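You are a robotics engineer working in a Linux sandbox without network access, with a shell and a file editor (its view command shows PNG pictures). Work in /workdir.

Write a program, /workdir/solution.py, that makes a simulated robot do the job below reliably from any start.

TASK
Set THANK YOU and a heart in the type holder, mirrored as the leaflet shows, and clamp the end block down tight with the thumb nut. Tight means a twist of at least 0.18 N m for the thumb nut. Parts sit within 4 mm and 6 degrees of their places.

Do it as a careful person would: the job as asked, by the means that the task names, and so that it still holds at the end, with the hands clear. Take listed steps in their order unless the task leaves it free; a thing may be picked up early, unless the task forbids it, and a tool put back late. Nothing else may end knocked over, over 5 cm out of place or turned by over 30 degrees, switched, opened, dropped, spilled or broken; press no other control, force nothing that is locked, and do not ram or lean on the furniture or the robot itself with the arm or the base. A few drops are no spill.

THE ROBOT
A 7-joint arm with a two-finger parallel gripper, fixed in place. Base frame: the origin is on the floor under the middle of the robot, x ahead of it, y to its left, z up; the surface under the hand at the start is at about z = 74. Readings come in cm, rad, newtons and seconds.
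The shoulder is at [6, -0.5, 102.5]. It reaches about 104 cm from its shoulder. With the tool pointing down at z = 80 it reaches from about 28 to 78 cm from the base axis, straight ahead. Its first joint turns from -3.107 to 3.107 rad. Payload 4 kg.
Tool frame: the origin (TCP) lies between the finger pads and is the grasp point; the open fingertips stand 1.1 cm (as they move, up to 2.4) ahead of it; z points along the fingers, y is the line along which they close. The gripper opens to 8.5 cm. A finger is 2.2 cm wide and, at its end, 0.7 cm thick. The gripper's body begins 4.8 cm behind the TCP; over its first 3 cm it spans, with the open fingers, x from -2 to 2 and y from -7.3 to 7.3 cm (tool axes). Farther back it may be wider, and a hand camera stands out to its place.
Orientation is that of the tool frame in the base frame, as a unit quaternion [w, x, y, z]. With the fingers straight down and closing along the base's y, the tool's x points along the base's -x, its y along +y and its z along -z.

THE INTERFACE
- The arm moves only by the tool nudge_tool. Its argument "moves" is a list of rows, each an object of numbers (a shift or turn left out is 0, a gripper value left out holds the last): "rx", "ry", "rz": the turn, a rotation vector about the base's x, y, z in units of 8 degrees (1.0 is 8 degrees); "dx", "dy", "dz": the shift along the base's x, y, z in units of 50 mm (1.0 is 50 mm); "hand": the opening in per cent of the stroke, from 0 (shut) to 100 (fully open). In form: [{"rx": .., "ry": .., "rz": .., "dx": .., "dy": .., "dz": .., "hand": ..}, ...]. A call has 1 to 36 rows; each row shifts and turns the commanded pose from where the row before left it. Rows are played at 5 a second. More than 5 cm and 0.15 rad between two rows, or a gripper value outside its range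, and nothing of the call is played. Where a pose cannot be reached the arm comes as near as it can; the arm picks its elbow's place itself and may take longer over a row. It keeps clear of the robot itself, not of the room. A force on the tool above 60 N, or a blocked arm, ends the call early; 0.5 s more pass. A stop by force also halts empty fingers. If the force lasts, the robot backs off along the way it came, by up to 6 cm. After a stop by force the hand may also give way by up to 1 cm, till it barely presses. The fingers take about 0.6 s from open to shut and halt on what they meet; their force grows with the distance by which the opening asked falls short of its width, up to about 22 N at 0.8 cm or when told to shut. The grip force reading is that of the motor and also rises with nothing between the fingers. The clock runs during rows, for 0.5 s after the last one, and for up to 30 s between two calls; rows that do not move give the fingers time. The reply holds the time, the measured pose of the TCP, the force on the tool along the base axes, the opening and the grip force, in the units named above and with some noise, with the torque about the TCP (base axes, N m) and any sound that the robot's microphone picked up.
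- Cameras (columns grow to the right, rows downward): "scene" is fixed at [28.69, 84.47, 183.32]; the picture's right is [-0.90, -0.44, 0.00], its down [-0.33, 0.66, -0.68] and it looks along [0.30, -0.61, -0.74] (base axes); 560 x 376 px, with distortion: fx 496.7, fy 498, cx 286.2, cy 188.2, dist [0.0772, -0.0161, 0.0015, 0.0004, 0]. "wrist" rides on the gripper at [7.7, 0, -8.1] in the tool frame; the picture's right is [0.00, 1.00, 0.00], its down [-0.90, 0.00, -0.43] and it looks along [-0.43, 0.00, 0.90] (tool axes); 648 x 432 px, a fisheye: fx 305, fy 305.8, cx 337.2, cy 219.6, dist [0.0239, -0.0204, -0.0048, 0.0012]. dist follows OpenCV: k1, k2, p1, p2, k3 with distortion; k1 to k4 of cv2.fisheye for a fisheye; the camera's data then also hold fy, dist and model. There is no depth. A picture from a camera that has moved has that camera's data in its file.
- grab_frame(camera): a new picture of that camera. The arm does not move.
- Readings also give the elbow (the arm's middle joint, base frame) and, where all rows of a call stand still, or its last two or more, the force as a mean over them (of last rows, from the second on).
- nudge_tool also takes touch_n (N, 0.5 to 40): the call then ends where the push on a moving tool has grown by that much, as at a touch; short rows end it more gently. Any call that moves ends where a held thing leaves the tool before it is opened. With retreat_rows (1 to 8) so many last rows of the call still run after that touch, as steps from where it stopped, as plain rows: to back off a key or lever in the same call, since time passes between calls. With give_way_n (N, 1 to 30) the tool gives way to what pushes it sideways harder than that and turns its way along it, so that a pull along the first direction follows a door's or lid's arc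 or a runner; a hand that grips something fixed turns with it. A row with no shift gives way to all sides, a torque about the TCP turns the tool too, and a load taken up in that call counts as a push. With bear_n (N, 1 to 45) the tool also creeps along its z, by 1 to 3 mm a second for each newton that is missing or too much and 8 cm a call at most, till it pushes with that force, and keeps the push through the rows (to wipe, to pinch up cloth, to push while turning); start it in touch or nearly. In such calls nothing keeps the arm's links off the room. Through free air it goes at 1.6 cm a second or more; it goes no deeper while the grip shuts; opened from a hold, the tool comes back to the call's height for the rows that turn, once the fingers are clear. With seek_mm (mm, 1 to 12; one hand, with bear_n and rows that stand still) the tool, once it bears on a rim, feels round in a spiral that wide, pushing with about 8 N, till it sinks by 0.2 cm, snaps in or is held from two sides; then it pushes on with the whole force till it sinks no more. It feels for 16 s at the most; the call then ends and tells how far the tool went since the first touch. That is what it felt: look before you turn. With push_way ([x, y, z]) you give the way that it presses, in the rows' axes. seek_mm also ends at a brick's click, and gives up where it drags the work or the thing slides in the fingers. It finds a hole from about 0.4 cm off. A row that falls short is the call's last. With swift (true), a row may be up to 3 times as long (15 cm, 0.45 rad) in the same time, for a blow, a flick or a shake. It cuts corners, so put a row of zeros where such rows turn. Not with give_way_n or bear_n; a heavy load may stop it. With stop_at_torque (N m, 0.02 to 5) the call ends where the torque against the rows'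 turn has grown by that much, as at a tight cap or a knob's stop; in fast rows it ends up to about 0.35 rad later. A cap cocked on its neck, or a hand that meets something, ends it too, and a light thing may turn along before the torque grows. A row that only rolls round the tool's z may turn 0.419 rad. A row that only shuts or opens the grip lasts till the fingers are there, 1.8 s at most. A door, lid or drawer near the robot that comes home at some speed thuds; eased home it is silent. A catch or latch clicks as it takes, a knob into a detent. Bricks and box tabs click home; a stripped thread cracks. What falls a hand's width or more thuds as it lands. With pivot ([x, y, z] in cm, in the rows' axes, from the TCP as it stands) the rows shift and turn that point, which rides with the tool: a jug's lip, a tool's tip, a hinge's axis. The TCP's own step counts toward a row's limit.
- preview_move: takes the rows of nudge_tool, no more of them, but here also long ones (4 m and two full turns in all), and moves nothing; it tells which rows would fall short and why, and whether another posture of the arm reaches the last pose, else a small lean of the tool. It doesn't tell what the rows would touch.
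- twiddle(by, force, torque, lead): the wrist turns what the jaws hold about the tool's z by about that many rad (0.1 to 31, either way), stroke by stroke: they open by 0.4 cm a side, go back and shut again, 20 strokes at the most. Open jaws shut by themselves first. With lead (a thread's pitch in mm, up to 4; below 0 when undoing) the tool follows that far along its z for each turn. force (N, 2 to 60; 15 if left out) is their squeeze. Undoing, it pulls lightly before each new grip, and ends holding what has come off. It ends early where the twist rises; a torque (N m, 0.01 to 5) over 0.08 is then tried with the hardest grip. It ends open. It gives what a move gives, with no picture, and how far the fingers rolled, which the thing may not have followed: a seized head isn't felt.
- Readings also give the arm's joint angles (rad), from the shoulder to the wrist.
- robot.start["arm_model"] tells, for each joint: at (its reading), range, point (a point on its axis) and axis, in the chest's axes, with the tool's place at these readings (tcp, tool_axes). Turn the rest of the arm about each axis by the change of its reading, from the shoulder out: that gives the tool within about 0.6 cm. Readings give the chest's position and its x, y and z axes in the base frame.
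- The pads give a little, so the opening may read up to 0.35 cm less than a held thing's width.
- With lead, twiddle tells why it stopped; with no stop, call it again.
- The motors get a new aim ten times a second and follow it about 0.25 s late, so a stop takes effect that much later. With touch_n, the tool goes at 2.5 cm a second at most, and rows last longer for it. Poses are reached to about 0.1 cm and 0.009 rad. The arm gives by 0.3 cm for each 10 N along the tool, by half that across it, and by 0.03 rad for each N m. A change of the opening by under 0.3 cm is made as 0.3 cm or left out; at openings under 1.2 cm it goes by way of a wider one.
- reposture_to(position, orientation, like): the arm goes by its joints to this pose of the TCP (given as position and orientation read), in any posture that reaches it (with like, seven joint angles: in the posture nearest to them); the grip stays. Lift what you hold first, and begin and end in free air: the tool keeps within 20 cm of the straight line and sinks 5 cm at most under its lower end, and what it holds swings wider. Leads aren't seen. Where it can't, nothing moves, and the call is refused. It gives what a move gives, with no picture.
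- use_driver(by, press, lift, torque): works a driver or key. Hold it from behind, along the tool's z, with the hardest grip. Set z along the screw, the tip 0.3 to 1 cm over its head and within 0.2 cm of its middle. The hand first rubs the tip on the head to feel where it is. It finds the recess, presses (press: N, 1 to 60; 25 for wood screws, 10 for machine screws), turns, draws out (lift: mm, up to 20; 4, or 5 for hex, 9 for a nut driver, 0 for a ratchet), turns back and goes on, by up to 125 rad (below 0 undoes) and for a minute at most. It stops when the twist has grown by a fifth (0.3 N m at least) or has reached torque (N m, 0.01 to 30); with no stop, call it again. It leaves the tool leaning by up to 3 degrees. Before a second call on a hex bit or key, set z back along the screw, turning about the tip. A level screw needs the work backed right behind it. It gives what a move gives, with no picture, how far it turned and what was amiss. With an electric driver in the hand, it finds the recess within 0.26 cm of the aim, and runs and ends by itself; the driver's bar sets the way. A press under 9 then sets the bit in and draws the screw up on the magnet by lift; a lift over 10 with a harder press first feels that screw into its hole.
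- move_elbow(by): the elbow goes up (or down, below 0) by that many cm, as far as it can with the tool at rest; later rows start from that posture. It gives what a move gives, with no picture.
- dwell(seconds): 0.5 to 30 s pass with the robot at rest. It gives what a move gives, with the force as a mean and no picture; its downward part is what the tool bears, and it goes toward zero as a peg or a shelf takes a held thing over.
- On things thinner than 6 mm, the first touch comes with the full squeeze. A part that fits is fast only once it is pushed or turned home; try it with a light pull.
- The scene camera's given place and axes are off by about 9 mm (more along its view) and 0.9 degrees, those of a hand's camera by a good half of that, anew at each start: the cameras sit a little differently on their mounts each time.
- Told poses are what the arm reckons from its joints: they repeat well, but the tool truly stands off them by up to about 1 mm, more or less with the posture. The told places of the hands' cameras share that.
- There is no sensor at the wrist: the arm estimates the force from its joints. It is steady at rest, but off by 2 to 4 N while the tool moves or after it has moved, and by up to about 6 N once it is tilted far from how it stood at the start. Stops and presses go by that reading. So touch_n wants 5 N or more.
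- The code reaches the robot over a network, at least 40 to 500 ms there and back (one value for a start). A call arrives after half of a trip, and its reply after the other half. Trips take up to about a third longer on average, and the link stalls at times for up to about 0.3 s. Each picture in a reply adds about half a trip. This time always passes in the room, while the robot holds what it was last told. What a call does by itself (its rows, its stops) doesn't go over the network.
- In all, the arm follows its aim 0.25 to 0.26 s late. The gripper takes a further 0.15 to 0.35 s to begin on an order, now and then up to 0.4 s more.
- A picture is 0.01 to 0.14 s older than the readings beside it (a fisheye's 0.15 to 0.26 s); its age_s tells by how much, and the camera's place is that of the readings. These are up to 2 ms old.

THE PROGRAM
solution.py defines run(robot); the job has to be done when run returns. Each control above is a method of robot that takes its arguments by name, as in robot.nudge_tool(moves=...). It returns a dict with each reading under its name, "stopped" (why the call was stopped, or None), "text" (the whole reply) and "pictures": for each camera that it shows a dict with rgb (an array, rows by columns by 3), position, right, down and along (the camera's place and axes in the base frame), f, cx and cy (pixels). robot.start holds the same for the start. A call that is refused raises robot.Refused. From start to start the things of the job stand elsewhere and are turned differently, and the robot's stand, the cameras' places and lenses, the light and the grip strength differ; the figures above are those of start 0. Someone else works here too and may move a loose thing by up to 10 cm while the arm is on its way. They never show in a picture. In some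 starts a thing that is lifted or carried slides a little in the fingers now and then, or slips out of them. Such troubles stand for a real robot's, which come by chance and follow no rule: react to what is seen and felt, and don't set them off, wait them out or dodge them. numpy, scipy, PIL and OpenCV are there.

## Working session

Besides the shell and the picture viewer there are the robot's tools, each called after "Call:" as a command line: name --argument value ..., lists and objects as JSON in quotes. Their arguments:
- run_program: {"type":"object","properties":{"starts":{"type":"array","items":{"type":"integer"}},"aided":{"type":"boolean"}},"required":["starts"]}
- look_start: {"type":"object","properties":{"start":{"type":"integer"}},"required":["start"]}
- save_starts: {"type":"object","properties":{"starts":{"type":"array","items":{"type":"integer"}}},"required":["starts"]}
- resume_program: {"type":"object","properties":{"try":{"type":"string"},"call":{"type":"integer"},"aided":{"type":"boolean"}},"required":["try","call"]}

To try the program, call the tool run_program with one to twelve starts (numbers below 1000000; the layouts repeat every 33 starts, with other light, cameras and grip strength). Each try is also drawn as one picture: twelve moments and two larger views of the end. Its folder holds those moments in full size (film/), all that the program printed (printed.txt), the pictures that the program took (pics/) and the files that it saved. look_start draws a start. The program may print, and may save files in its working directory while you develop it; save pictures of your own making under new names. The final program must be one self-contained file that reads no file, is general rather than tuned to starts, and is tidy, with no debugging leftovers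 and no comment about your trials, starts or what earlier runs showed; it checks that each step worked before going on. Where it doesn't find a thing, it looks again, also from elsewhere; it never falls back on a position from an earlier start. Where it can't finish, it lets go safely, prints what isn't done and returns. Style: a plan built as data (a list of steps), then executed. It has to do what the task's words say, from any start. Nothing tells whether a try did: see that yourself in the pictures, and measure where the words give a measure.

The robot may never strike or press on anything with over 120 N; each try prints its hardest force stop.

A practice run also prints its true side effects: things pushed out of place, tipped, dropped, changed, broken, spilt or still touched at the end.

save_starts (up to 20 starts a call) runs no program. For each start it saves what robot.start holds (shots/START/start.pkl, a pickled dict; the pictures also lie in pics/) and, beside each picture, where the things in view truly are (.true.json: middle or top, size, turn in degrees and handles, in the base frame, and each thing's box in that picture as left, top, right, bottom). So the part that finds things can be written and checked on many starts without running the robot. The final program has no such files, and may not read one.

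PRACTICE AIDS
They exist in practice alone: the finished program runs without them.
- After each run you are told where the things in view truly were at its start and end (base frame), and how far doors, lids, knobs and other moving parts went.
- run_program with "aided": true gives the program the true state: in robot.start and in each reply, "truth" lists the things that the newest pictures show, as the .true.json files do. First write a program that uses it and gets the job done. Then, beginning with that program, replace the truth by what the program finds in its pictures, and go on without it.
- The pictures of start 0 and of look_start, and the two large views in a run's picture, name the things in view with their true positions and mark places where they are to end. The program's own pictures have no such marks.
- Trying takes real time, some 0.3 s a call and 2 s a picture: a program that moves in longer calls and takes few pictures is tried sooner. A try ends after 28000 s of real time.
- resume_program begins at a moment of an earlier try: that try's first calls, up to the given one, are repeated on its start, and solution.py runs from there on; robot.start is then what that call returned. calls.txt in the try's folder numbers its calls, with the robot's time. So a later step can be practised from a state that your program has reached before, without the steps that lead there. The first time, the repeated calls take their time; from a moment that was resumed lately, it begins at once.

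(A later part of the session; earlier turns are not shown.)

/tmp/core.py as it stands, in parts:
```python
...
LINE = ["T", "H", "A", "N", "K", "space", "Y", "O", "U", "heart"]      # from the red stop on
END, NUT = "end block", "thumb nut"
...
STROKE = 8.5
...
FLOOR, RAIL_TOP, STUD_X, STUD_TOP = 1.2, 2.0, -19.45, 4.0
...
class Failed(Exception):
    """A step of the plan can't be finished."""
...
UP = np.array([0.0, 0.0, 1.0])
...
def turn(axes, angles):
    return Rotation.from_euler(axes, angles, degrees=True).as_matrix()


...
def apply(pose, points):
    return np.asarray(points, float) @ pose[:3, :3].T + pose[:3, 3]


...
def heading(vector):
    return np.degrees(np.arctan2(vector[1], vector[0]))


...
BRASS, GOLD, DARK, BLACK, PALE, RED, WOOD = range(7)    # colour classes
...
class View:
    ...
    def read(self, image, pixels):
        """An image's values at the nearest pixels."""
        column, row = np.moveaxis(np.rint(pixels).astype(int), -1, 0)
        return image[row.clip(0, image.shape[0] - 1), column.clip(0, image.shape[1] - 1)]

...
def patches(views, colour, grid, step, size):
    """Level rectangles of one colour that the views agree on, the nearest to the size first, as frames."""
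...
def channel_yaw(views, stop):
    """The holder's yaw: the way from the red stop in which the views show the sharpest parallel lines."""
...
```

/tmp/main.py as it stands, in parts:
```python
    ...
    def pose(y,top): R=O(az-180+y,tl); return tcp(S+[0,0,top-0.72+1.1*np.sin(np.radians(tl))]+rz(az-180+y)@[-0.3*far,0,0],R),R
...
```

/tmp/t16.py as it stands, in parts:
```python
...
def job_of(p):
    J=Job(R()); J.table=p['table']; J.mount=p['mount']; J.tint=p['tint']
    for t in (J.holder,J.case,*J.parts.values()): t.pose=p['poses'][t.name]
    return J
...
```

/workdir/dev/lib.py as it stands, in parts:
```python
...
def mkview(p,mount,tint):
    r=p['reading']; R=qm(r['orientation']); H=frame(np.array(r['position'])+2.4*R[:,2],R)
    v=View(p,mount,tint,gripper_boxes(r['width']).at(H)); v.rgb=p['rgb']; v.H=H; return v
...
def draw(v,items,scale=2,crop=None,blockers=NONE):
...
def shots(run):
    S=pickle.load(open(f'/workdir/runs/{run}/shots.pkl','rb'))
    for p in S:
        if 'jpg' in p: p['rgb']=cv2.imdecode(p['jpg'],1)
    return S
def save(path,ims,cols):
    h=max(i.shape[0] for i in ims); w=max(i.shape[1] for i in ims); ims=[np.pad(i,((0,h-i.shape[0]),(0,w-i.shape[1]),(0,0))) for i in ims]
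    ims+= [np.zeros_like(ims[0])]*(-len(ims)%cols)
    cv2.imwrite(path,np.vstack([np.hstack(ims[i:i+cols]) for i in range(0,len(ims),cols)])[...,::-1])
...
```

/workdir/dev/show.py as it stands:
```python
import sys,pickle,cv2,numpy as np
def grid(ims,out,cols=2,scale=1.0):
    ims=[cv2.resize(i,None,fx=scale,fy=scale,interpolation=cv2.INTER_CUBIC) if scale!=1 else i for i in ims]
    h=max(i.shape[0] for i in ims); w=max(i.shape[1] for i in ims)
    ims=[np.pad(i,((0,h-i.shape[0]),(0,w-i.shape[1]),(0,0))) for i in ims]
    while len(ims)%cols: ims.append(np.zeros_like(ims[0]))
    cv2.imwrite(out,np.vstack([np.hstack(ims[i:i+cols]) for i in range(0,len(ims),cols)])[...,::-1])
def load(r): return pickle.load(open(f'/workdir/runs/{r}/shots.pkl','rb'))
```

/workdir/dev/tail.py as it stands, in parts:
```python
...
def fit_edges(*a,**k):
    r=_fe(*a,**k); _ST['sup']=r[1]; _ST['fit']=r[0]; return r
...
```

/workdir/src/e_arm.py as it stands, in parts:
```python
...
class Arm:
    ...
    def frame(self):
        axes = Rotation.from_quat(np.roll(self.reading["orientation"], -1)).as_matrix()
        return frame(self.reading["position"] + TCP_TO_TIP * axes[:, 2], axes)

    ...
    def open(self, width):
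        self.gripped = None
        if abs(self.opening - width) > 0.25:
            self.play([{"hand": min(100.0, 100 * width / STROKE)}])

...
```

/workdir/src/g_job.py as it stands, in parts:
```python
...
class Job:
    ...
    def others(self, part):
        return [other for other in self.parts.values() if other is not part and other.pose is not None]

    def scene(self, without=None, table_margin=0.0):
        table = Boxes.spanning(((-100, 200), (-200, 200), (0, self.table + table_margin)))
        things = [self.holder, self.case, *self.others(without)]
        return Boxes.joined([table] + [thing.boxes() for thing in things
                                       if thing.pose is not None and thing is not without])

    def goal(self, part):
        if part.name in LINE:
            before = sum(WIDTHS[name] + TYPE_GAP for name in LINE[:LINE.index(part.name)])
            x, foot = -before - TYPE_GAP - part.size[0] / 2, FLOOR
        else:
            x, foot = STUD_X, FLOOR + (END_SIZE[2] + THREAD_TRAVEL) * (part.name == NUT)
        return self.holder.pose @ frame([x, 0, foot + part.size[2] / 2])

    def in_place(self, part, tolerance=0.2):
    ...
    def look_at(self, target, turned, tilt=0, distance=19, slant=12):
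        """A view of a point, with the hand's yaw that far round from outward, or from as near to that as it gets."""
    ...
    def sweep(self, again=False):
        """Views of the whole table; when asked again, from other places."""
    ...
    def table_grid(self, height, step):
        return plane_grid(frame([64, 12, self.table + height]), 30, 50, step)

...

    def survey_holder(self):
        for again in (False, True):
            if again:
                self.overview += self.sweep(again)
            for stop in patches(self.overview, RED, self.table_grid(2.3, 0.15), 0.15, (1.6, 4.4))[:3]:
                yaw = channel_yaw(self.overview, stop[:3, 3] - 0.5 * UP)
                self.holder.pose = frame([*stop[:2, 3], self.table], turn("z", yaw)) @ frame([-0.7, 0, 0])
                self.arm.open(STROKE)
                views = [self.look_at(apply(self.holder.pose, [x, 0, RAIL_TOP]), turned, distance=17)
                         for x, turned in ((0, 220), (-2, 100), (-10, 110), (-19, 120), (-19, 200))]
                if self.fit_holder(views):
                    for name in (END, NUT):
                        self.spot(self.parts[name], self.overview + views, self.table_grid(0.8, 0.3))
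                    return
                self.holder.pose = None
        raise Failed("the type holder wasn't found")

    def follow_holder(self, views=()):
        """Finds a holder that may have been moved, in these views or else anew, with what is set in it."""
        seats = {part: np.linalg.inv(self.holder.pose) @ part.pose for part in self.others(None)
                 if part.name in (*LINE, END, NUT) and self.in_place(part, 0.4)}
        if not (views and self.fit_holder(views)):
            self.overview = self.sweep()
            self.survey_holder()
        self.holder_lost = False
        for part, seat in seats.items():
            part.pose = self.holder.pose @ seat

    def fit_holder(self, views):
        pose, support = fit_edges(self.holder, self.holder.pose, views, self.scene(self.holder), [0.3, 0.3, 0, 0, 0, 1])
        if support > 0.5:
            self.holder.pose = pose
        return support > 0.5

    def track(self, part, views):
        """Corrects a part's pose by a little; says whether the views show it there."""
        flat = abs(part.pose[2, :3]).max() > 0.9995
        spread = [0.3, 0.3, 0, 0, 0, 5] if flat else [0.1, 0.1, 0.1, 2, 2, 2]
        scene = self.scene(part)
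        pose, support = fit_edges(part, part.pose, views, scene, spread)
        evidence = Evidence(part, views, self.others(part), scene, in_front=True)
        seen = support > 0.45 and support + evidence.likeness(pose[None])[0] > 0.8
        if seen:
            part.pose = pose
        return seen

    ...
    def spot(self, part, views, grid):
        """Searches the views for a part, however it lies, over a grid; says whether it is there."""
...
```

```bash
cd /workdir && cat > /tmp/t27.py <<'E'
exec(open('/tmp/t16.py').read().split("if __name__")[0])
for run in sys.argv[1:]:
    S=shots(run); I=[i for i,p in enumerate(S) if p['tag'].startswith('check')]; out=[run[-2:]]
    for i in I:
        if S[i-1]['tag']!=S[i]['tag']:
            J=job_of(S[i]); V=[mkview(q,J.mount,J.tint) for q in S[i:i+3]]; o=J.holder.pose.copy()
            q,s=fit_edges(J.holder,o,V,J.scene(J.holder),[0.3,0.3,0,0,0,1])
            q2,s2=fit_edges(J.holder,o,V,J.scene(J.holder),[0.2,0.2,0,0,0,0.7],o[:3,:3],(10,8,6,4,3,2,2))
            tr=[t for t in S[i+1]['truth'] or [] if t['name']=='type holder']
            d=lambda q:(np.linalg.inv(o)@q@np.array([-19,0,0,1]))[:2]-[-19,0]
            out+=['\n  | %.2f'%s,d(q),'%.2f'%s2,d(q2),apply(q2,[-10.3,0,0])[:2],round(heading(q2[:,0]),1),[(t['centre'],t.get('yaw')) for t in tr]]
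    print(*out)
E
python /tmp/t27.py 013_start20 015_start{55,51,64,65,68,50,54,57,61,70}
```

```text
20 
  | 0.69 [-0.01  0.02] 0.70 [-0.01  0.02] [73.   27.21] -90.1 [([73.0, 27.2, 76.0], -90.0)] 
  | 0.68 [ 0.04 -0.12] 0.68 [ 0.04 -0.12] [72.96 27.16] -89.8 [([73.0, 27.2, 76.0], -90.0)]
55 
  | 0.80 [0.01 0.01] 0.80 [0.01 0.01] [72.91 27.21] -90.0 [([73.0, 27.2, 76.0], -90.0)] 
  | 0.50 [0.07 0.18] 0.50 [0.07 0.17] [73.   27.18] -90.4 [([73.1, 27.2, 76.0], -91.0)]
51 
  | 0.74 [-0.   -0.03] 0.74 [-0.   -0.03] [72.94 17.3 ] -90.0 [([73.0, 17.2, 76.0], -90.0)] 
  | 0.76 [-0.02 -0.15] 0.76 [-0.02 -0.15] [72.91 17.31] -89.6 [([72.9, 17.3, 76.0], -90.0)]
64 
  | 0.77 [-0.    0.02] 0.77 [-0.    0.02] [62.99 27.27] -90.0 [([63.0, 27.2, 76.0], -90.0)] 
  | 0.72 [ 0.04 -0.04] 0.72 [ 0.04 -0.04] [62.95 27.26] -89.9 [([63.0, 27.2, 76.0], -90.0)]
65 
  | 0.77 [0.   0.07] 0.77 [0.   0.07] [63.02 17.17] -90.1 [([63.0, 17.2, 76.0], -90.0)] 
  | 0.76 [ 0.03 -0.11] 0.76 [ 0.03 -0.11] [62.97 17.21] -89.8 [([63.0, 17.2, 76.0], -90.0)]
68 
  | 0.81 [ 0.04 -0.02] 0.81 [ 0.04 -0.02] [73.   17.08] -90.1 [([73.0, 17.2, 76.0], -90.0)] 
  | 0.80 [0.03 0.  ] 0.80 [0.03 0.  ] [72.99 17.1 ] -90.0 [([73.0, 17.2, 76.0], -90.0)]
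50 
  | 0.77 [-0.    0.04] 0.77 [-0.    0.04] [73.03 17.28] -90.1 [([73.0, 17.2, 76.0], -90.0)] 
  | 0.68 [ 0.06 -0.05] 0.68 [ 0.06 -0.05] [72.99 17.23] -90.0 [([73.0, 17.2, 76.0], -90.0)]
54 
  | 0.77 [0.03 0.01] 0.77 [0.03 0.01] [73.03 17.23] -90.1 [([73.0, 17.2, 76.0], -90.0)] 
  | 0.79 [-0.01 -0.07] 0.79 [-0.01 -0.07] [72.99 17.27] -89.9 [([73.0, 17.2, 76.0], -90.0)]
57 
  | 0.82 [ 0.04 -0.02] 0.82 [ 0.04 -0.02] [68.03 22.2 ] -90.0 [([68.0, 22.2, 76.0], -90.0)] 
  | 0.81 [ 0.03 -0.01] 0.81 [ 0.03 -0.01] [68.02 22.23] -89.9 [([68.0, 22.2, 76.0], -90.0)]
61 
  | 0.76 [0.03 0.  ] 0.76 [0.03 0.  ] [63.   27.19] -90.1 [([63.0, 27.2, 76.0], -90.0)] 
  | 0.73 [ 0.04 -0.01] 0.73 [ 0.04 -0.01] [62.96 27.21] -89.9 [([63.0, 27.2, 76.0], -90.0)]
70 
  | 0.82 [-0.14  0.03] 0.82 [-0.14  0.03] [63.12 17.14] -90.1 [([63.0, 17.2, 76.0], -90.0)] 
  | 0.76 [-0.09 -0.02] 0.76 [-0.09 -0.02] [63.12 17.13] -89.9 [([63.0, 17.2, 76.0], -90.0)]
```

```bash
cd /workdir && cat dev/lib.py; cat > /tmp/t28.py <<'E'
exec(open('/tmp/t16.py').read().split("if __name__")[0])
S=shots('015_start55'); I=[i for i,p in enumerate(S) if p['tag'].startswith('check') and S[i-1]['tag']!=p['tag']]
i=I[1]; J=job_of(S[i]); V=[mkview(q,J.mount,J.tint) for q in S[i:i+3]]; o=J.holder.pose.copy()
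for yaw in (-2,-1.5,-1,-0.5,0,0.5,1):
  for dy in (-0.2,0,0.2):
    st=o@frame([0,dy,0],turn('z',yaw))
    q,s=fit_edges(J.holder,st,V,J.scene(J.holder),[0.3,0.3,0,0,0,1])
    print(yaw,dy,'%.2f'%s,(np.linalg.inv(o)@q@np.array([-19,0,0,1]))[:2]-[-19,0],(np.linalg.inv(o)@q)[:2,3],round(heading(q[:,0]),2))
print([(t['name'][:8],t['centre'],t.get('yaw')) for t in S[i+1]['truth']])
E
python /tmp/t28.py
```

```text
import sys,glob,json,pickle; sys.path.insert(0,'/workdir/dev')
from show import grid,load
exec(''.join(open(f).read() for f in sorted(glob.glob('/workdir/src/[a-y]_*.py'))))
def qm(q): return Rotation.from_quat([q[1],q[2],q[3],q[0]]).as_matrix()
def mkview(p,mount,tint):
    r=p['reading']; R=qm(r['orientation']); H=frame(np.array(r['position'])+2.4*R[:,2],R)
    v=View(p,mount,tint,gripper_boxes(r['width']).at(H)); v.rgb=p['rgb']; v.H=H; return v
def short(n):
    if n.startswith('letter'): return n.split()[1].upper()
    return {'heart type block':'heart','blank space block':'space'}.get(n,n)
def truth(st):
    T={}
    for f in ('wrist','scene'): T.update({short(t['name']):t for t in json.load(open(f'/workdir/shots/{st}/pics/000_{f}.true.json'))['things']})
    h=pickle.load(open('/workdir/dev/holders.pkl','rb')); T.setdefault('type holder',{'centre':h.get(st%33)})
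    return T
NONE=Boxes.spanning(((0,1),(0,1),(0,1)))
def draw(v,items,scale=2,crop=None,blockers=NONE):
    im=cv2.resize(v.rgb,None,fx=scale,fy=scale,interpolation=cv2.INTER_CUBIC)
    for th,pose,col in items:
        e,n,o,s=find_edges(th,pose,v,blockers,2)
        for uv in v.project(apply(pose,e[:,:3])): cv2.circle(im,tuple(np.rint(((uv+0.5)*scale-0.5)*8).astype(int)),6,col,-1,cv2.LINE_AA,3)
    if crop is not None:
        c=np.rint(v.project(crop[0])*scale).astype(int); h=crop[1]*scale; im=np.pad(im,((h,h),(h,h),(0,0)))[max(c[1],0):max(c[1],0)+2*h,max(c[0],0):max(c[0],0)+2*h]
    return im

def shots(run):
    S=pickle.load(open(f'/workdir/runs/{run}/shots.pkl','rb'))
    for p in S:
        if 'jpg' in p: p['rgb']=cv2.imdecode(p['jpg'],1)
    return S
def save(path,ims,cols):
    h=max(i.shape[0] for i in ims); w=max(i.shape[1] for i in ims); ims=[np.pad(i,((0,h-i.shape[0]),(0,w-i.shape[1]),(0,0))) for i in ims]
    ims+= [np.zeros_like(ims[0])]*(-len(ims)%cols)
    cv2.imwrite(path,np.vstack([np.hstack(ims[i:i+cols]) for i in range(0,len(ims),cols)])[...,::-1])
np.set_printoptions(suppress=True,precision=2,linewidth=200)
-2 -0.2 0.50 [0.07 0.19] [0.07 0.  ] -90.5
-2 0 0.52 [0.07 0.27] [ 0.07 -0.  ] -90.75
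-2 0.2 0.35 [0.08 1.04] [ 0.05 -0.09] -93.35
-1.5 -0.2 0.50 [0.07 0.18] [0.07 0.  ] -90.48
-1.5 0 0.49 [0.07 0.2 ] [0.07 0.  ] -90.54
-1.5 0.2 0.35 [0.07 0.95] [ 0.04 -0.13] -93.2
-1 -0.2 0.50 [0.07 0.17] [0.07 0.  ] -90.45
-1 0 0.50 [0.07 0.18] [0.07 0.  ] -90.48
-1 0.2 0.50 [0.07 0.23] [0.07 0.  ] -90.6
-0.5 -0.2 0.50 [0.07 0.17] [0.07 0.  ] -90.45
-0.5 0 0.50 [0.07 0.18] [0.07 0.  ] -90.46
-0.5 0.2 0.50 [0.07 0.19] [0.07 0.  ] -90.5
0 -0.2 0.50 [0.07 0.16] [0.07 0.  ] -90.41
0 0 0.50 [0.07 0.18] [0.07 0.  ] -90.45
0 0.2 0.50 [0.07 0.19] [0.07 0.  ] -90.48
0.5 -0.2 0.31 [ 0.05 -0.55] [0.04 0.03] -88.18
0.5 0 0.50 [0.07 0.17] [0.07 0.  ] -90.42
0.5 0.2 0.50 [0.07 0.17] [0.07 0.  ] -90.44
1 -0.2 0.32 [ 0.05 -0.68] [ 0.04 -0.01] -87.9
1 0 0.51 [0.07 0.15] [0.07 0.  ] -90.37
1 0.2 0.50 [0.07 0.17] [0.07 0.01] -90.42
[('letter t', [73.0, 17.7, 76.4], -91.0), ('letter h', [73.1, 19.3, 76.4], -91.0), ('letter a', [73.1, 21.2, 76.4], -91.0), ('letter n', [73.1, 23.1, 76.4], -91.0), ('letter k', [73.1, 24.8, 76.4], -91.0), ('blank sp', [73.2, 26.2, 76.1], -91.0), ('letter y', [73.2, 27.6, 76.4], -91.0), ('letter o', [73.2, 29.4, 76.4], -91.0), ('letter u', [73.2, 31.3, 76.4], -91.0), ('heart ty', [73.3, 33.3, 76.4], -91.0), ('end bloc', [73.3, 36.3, 76.0], -91.0), ('thumb nu', [73.3, 36.3, 77.6], -132.0), ('type hol', [73.1, 27.2, 76.0], -91.0), ('leaflet', [92.6, 40.7, 87.3], -86.0), ('letter v', [61.6, -0.7, 75.7], -69.0), ('letter e', [67.5, -3.4, 75.7], -69.0)]
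```

```bash
cd /workdir && cat >> /tmp/t28.py <<'E'
q,s=fit_edges(J.holder,o,V,J.scene(J.holder),[0.3,0.3,0,0,0,1])
save('/tmp/v.png',[draw(v,[(J.holder,q,(255,0,255))],2,None,J.scene(J.holder))[:620,100:1200] for v in (V[0],V[2])],1)
print([p['tag'] for p in S[i-1:i+8]])
E
python /tmp/t28.py | tail -1
```

```text
['place thumb nut', "check ['T', 'H', 'A', 'N', 'K', 'space', 'Y', 'O', 'U', 'heart', 'end block', 'thumb nut']", "check ['T', 'H', 'A', 'N', 'K', 'space', 'Y', 'O', 'U', 'heart', 'end block', 'thumb nut']", "check ['T', 'H', 'A', 'N', 'K', 'space', 'Y', 'O', 'U', 'heart', 'end block', 'thumb nut']"]
```

View /tmp/v.png

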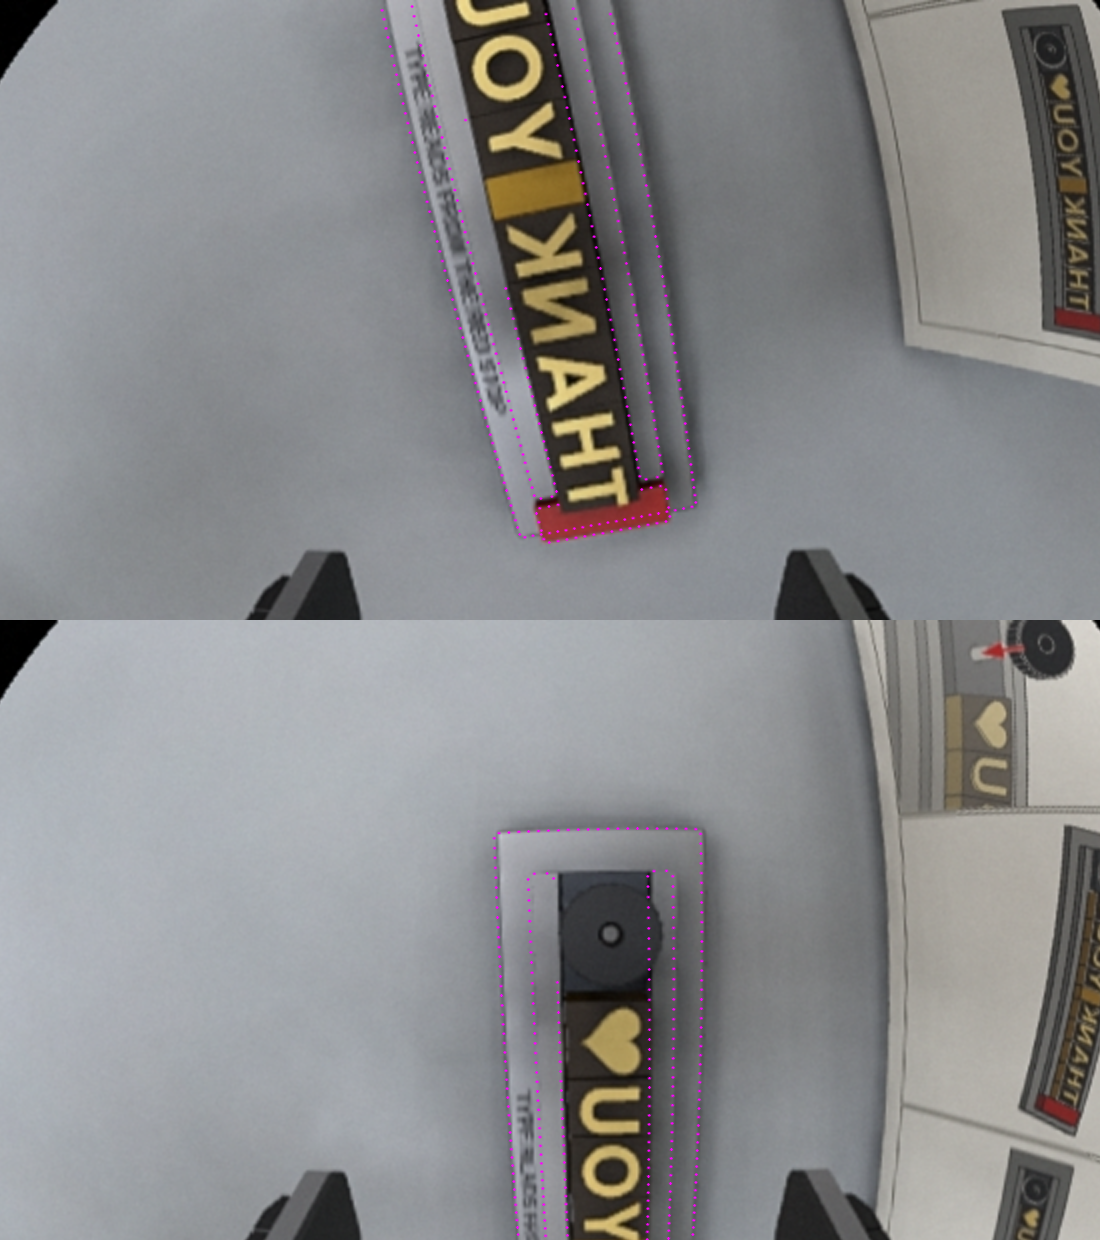

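```bash
cd /workdir && ls runs | tr '\n' ' ' | cut -c1-1500; ls runs/015_start55; grep -l "SEARCH" runs/01[2-5]*/log.txt | wc -l; grep -hE "RAISE" runs/01[2-5]*/log.txt | sed 's/^\[[0-9]*\] //' | sed -E 's/the (T|H|A|N|K|Y|O|U|heart|space) /the X /' | sort | uniq -c | sort -rn
```

```text
003_start7 004_start7 005_start0 005_start6 006_start5 007_start5 008_start10 008_start12 008_start15 008_start16 008_start23 008_start26 008_start27 008_start29 008_start4 008_start6 009_start3 009_start5 010_start3 011_start0 011_start3 012_start5 013_start15 013_start16 013_start17 013_start19 013_start20 013_start29 013_start3 013_start9 014_start41 014_start42 014_start44 014_start46 014_start47 014_start50 014_start51 014_start55 014_start58 014_start63 014_start67 014_start68 015_start50 015_start51 015_start54 015_start55 015_start57 015_start61 015_start64 015_start65 015_start68 015_start70 
calls.txt
film
film.png
log.txt
pics
printed.txt
shots.pkl
solution.py
14
     11 RAISE Missed no way to grip the end block in choose
      8 RAISE Missed a part left the fingers in put
      4 RAISE Missed no way to grip the thumb nut in choose
      3 RAISE Missed it left the fingers in put
      2 RAISE Failed the thumb nut wasn't found in place
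      1 RAISE Missed the thumb nut has slid too far in the fingers in put
      1 RAISE Missed the fingers didn't meet the thumb nut in pick
      1 RAISE Missed the end block isn't where it was in pick
      1 RAISE Missed the end block doesn't go in in put
      1 RAISE Failed the end block wouldn't go to its place in place
      1 RAISE Failed the end block isn't in its place in check
      1 RAISE Failed the X wouldn't go to its place in place
      1 RAISE Failed not seen in place: Y in check
```

```bash
cd /workdir && python - <<'E'
import re
p='src/g_job.py'; s=open(p).read()
a=s.index("    def survey_holder(self):"); b=s.index("    def track(self, part, views):")
s=s[:a]+'''    def survey_holder(self):
        views = self.find_holder({})
        for name in (END, NUT):
            self.spot(self.parts[name], self.overview + views, self.table_grid(0.8, 0.3))

    def find_holder(self, seats):
        """Finds the holder by its red stop in the overview, and measures it from nearby; gives those views."""
        last_pose = self.holder.pose
        for again in (False, True):
            if again:
                self.overview += self.sweep(again)
            for stop in patches(self.overview, RED, self.table_grid(2.3, 0.15), 0.15, (1.6, 4.4))[:3]:
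                yaw = channel_yaw(self.overview, stop[:3, 3] - 0.5 * UP)
                self.shift_holder(frame([*stop[:2, 3], self.table], turn("z", yaw)) @ frame([-0.7, 0, 0]), seats)
                self.arm.open(STROKE)
                views = [self.look_at(apply(self.holder.pose, [x, 0, RAIL_TOP]), turned, distance=17)
                         for x, turned in ((0, 220), (-2, 100), (-10, 110), (-19, 120), (-19, 200))]
                if self.fit_holder(views, seats):
                    return views
                self.shift_holder(last_pose, seats)
        raise Failed("the type holder wasn't found")

    def follow_holder(self, views=()):
        """Finds a holder that may have been moved, in these views or else anew, with what is set in it."""
        seats = {part: np.linalg.inv(self.holder.pose) @ part.pose for part in self.others(None)
                 if part.name in (*LINE, END, NUT) and self.in_place(part, 0.4)}
        if not (views and self.fit_holder(views, seats)):
            self.overview = self.sweep()
            self.find_holder(seats)
        self.holder_lost = False

    def fit_holder(self, views, seats):
        """Corrects the holder's pose in rounds, since the parts that ride in it hide some of its edges."""
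        for _ in range(3):
            pose, support = fit_edges(self.holder, self.holder.pose, views, self.scene(self.holder),
                                      [0.3, 0.3, 0, 0, 0, 1])
            self.shift_holder(pose, seats)
        return support > 0.45

    def shift_holder(self, pose, seats):
        self.holder.pose = pose
        for part, seat in seats.items():
            part.pose = pose @ seat

'''+s[b:]
open(p,'w').write(s)
E
cat > /tmp/t26.py <<'E'
exec(open('/tmp/t16.py').read().split("if __name__")[0])
for run in sys.argv[1:]:
    S=shots(run); I=[i for i,p in enumerate(S) if p['tag'].startswith('check')]; out=[run[-2:]]
    for i in I:
        if S[i-1]['tag']!=S[i]['tag']:
            J=job_of(S[i]); V=[mkview(q,J.mount,J.tint) for q in S[i:i+3]]; o=J.holder.pose.copy()
            J.follow_holder(V); q,s=fit_edges(J.holder,J.holder.pose,V,J.scene(J.holder),[0.3,0.3,0,0,0,1])
            ps=[J.parts[n] for n in LINE+[END,NUT] if J.in_place(J.parts[n],0.4)]; ok=[J.track(p,V) for p in ps]
            e=np.array([(np.linalg.inv(J.goal(p))@p.pose)[:2,3] for p in ps])
            out+=['| %.2f'%s,apply(q,[-19,0,0])[:2]-apply(o,[-19,0,0])[:2],len(ps),sum(ok),abs(e).max(0)]
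    print(*out)
E
python /tmp/t26.py 013_start20 015_start{55,51,64,65,68,50,54,57,61,70}
```

```text
20 | 0.70 [0.02 0.01] 10 10 [0.11 0.04] | 0.68 [-0.13 -0.04] 12 12 [0.19 0.12]
55 | 0.80 [ 0.01 -0.01] 10 10 [0.07 0.07] | 0.49 [ 0.22 -0.07] 12 12 [0.1  0.12]
51 | 0.74 [-0.03  0.  ] 10 10 [0.12 0.08] | 0.76 [-0.14  0.02] 12 12 [0.15 0.16]
64 | 0.77 [0.02 0.  ] 10 10 [0.13 0.04] | 0.72 [-0.04 -0.04] 12 12 [0.17 0.04]
65 | 0.77 [ 0.07 -0.  ] 10 10 [0.08 0.12] | 0.76 [-0.11 -0.03] 12 12 [0.11 0.13]
68 | 0.81 [-0.01 -0.04] 10 10 [0.07 0.05] | 0.80 [ 0.   -0.03] 12 12 [0.07 0.16]
50 | 0.77 [0.04 0.  ] 10 10 [0.13 0.07] | 0.70 [-0.05 -0.06] 12 12 [0.1  0.17]
54 | 0.77 [ 0.01 -0.03] 10 10 [0.08 0.07] | 0.79 [-0.07  0.01] 12 12 [0.07 0.12]
57 | 0.82 [-0.02 -0.04] 10 10 [0.14 0.06] | 0.81 [-0.01 -0.03] 12 12 [0.13 0.14]
61 | 0.76 [ 0.   -0.03] 10 10 [0.1  0.04] | 0.73 [-0.01 -0.04] 12 12 [0.17 0.05]
70 | 0.82 [0.03 0.14] 10 10 [0.08 0.05] | 0.76 [-0.02  0.09] 12 12 [0.1  0.13]
```

```bash
cd /workdir && cat > /tmp/t29.py <<'E'
exec(open('/tmp/t16.py').read().split("if __name__")[0])
S=shots('015_start55'); I=[i for i,p in enumerate(S) if p['tag'].startswith('check') and S[i-1]['tag']!=p['tag']]
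for i in I:
  J=job_of(S[i]); V=[mkview(q,J.mount,J.tint) for q in S[i:i+3]]; o=J.holder.pose.copy(); J.follow_holder(V); h=J.holder.pose
  for v,p in zip(V,S[i:i+3]):
    q,s=fit_edges(J.holder,h,[v],J.scene(J.holder),[0.3,0.3,0,0,0,1])
    q6,s6=fit_edges(J.holder,h,[v],J.scene(J.holder),[0.3,0.3,0.3,1,1,1])
    print('%.2f'%s,apply(q,[-10.3,0,0]),round(heading(q[:,0]),2),'%.2f'%s6,apply(q6,[-10.3,0,0]),q6[2,:3],p['reading'].get('joint angles',p['reading'].get('joint_angles')),p['reading']['position'],p['position'], p.get('age_s'))
E
python /tmp/t29.py; tail -5 runs/015_start55/calls.txt
```

```text
0.82 [72.9  27.27 74.03] -89.93 0.85 [72.9  27.19 73.89] [0. 0. 1.] [0.307, 1.124, 0.131, 0.6, -0.127, 1.419, 1.122] [72.5, 19.07, 84.93] [74.12 26.53 93.13] 0.168
0.83 [72.9  27.28 74.03] -89.99 0.85 [72.89 27.2  73.94] [ 0.   -0.01  1.  ] [0.396, 1.196, 0.12, 0.44, -0.108, 1.508, 1.108] [71.73, 25.75, 84.92] [72.56 33.42 92.98] 0.175
0.76 [72.94 27.17 74.03] -89.98 0.78 [72.92 27.18 74.01] [ 0.01 -0.01  1.  ] [0.38, 1.203, 0.028, 0.454, -0.185, 1.417, 1.183] [71.93, 31.21, 84.5] [72.13 37.4  93.79] 0.176
0.84 [73.1  27.19 74.03] -91.02 0.85 [73.09 27.12 73.88] [ 0.01 -0.    1.  ] [0.239, 1.138, -0.157, 0.581, 0.143, 1.429, 1.037] [72.47, 19.12, 84.89] [74.06 26.64 92.99] 0.187
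0.76 [72.92 27.29 74.03] -90.92 0.81 [72.9  27.17 73.88] [ 0.   -0.01  1.  ] [0.344, 1.211, -0.159, 0.415, 0.152, 1.522, 1.042] [71.75, 25.68, 84.92] [72.65 33.38 92.98] 0.194
0.69 [73.04 27.15 74.03] -90.85 0.73 [73.02 27.16 73.96] [ 0.01 -0.01  1.  ] [0.328, 1.213, -0.246, 0.45, 0.079, 1.41, 1.121] [71.93, 31.27, 84.53] [72.05 37.47 93.81] 0.195
1347 1601.4 s grab_frame
1348 1602.9 s nudge_tool
1349 1603.0 s grab_frame
1350 1604.8 s nudge_tool
1351 1605.6 s nudge_tool
```

```bash
cd /workdir && cat > /tmp/t30.py <<'E'
import pickle,glob,numpy as np
for f in sorted(glob.glob('runs/01[2-5]*/shots.pkl')):
    S=pickle.load(open(f,'rb')); last={}; touched=set(); out=[]
    for i,p in enumerate(S):
        if p.get('carried'): touched.add(p['carried'][0])
        for t in p.get('truth') or []:
            n=t['name']; sh=n.split()[1].upper() if n.startswith('letter') else {'heart type block':'heart','blank space block':'space'}.get(n,n)
            c=np.array(t['centre'])
            if n in last and sh not in touched and np.linalg.norm(c-last[n])>0.45: out.append((sh,i,p['tag'],last[n].tolist(),c.tolist()))
            last[n]=c
    if out: print(f,out[:4])
E
python /tmp/t30.py
```

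```text
runs/013_start17/shots.pkl [('leaflet', 94, 'search thumb nut', [100.8, 11.9, 87.3], [101.2, 11.4, 87.3]), ('leaflet', 107, 'search thumb nut', [101.3, 11.5, 87.3], [102.8, 7.7, 87.3]), ('leaflet', 109, 'search thumb nut', [102.8, 7.7, 87.3], [107.4, -19.4, 87.3]), ('leaflet', 110, 'search thumb nut', [107.4, -19.4, 87.3], [107.3, -20.2, 87.3])]
runs/013_start29/shots.pkl [('end block', 61, 'pick end block', [54.3, 32.6, 74.8], [47.4, 30.5, 74.8])]
runs/014_start55/shots.pkl [('leaflet', 140, 'search thumb nut', [92.6, 40.7, 87.3], [94.2, 41.5, 87.3])]
```

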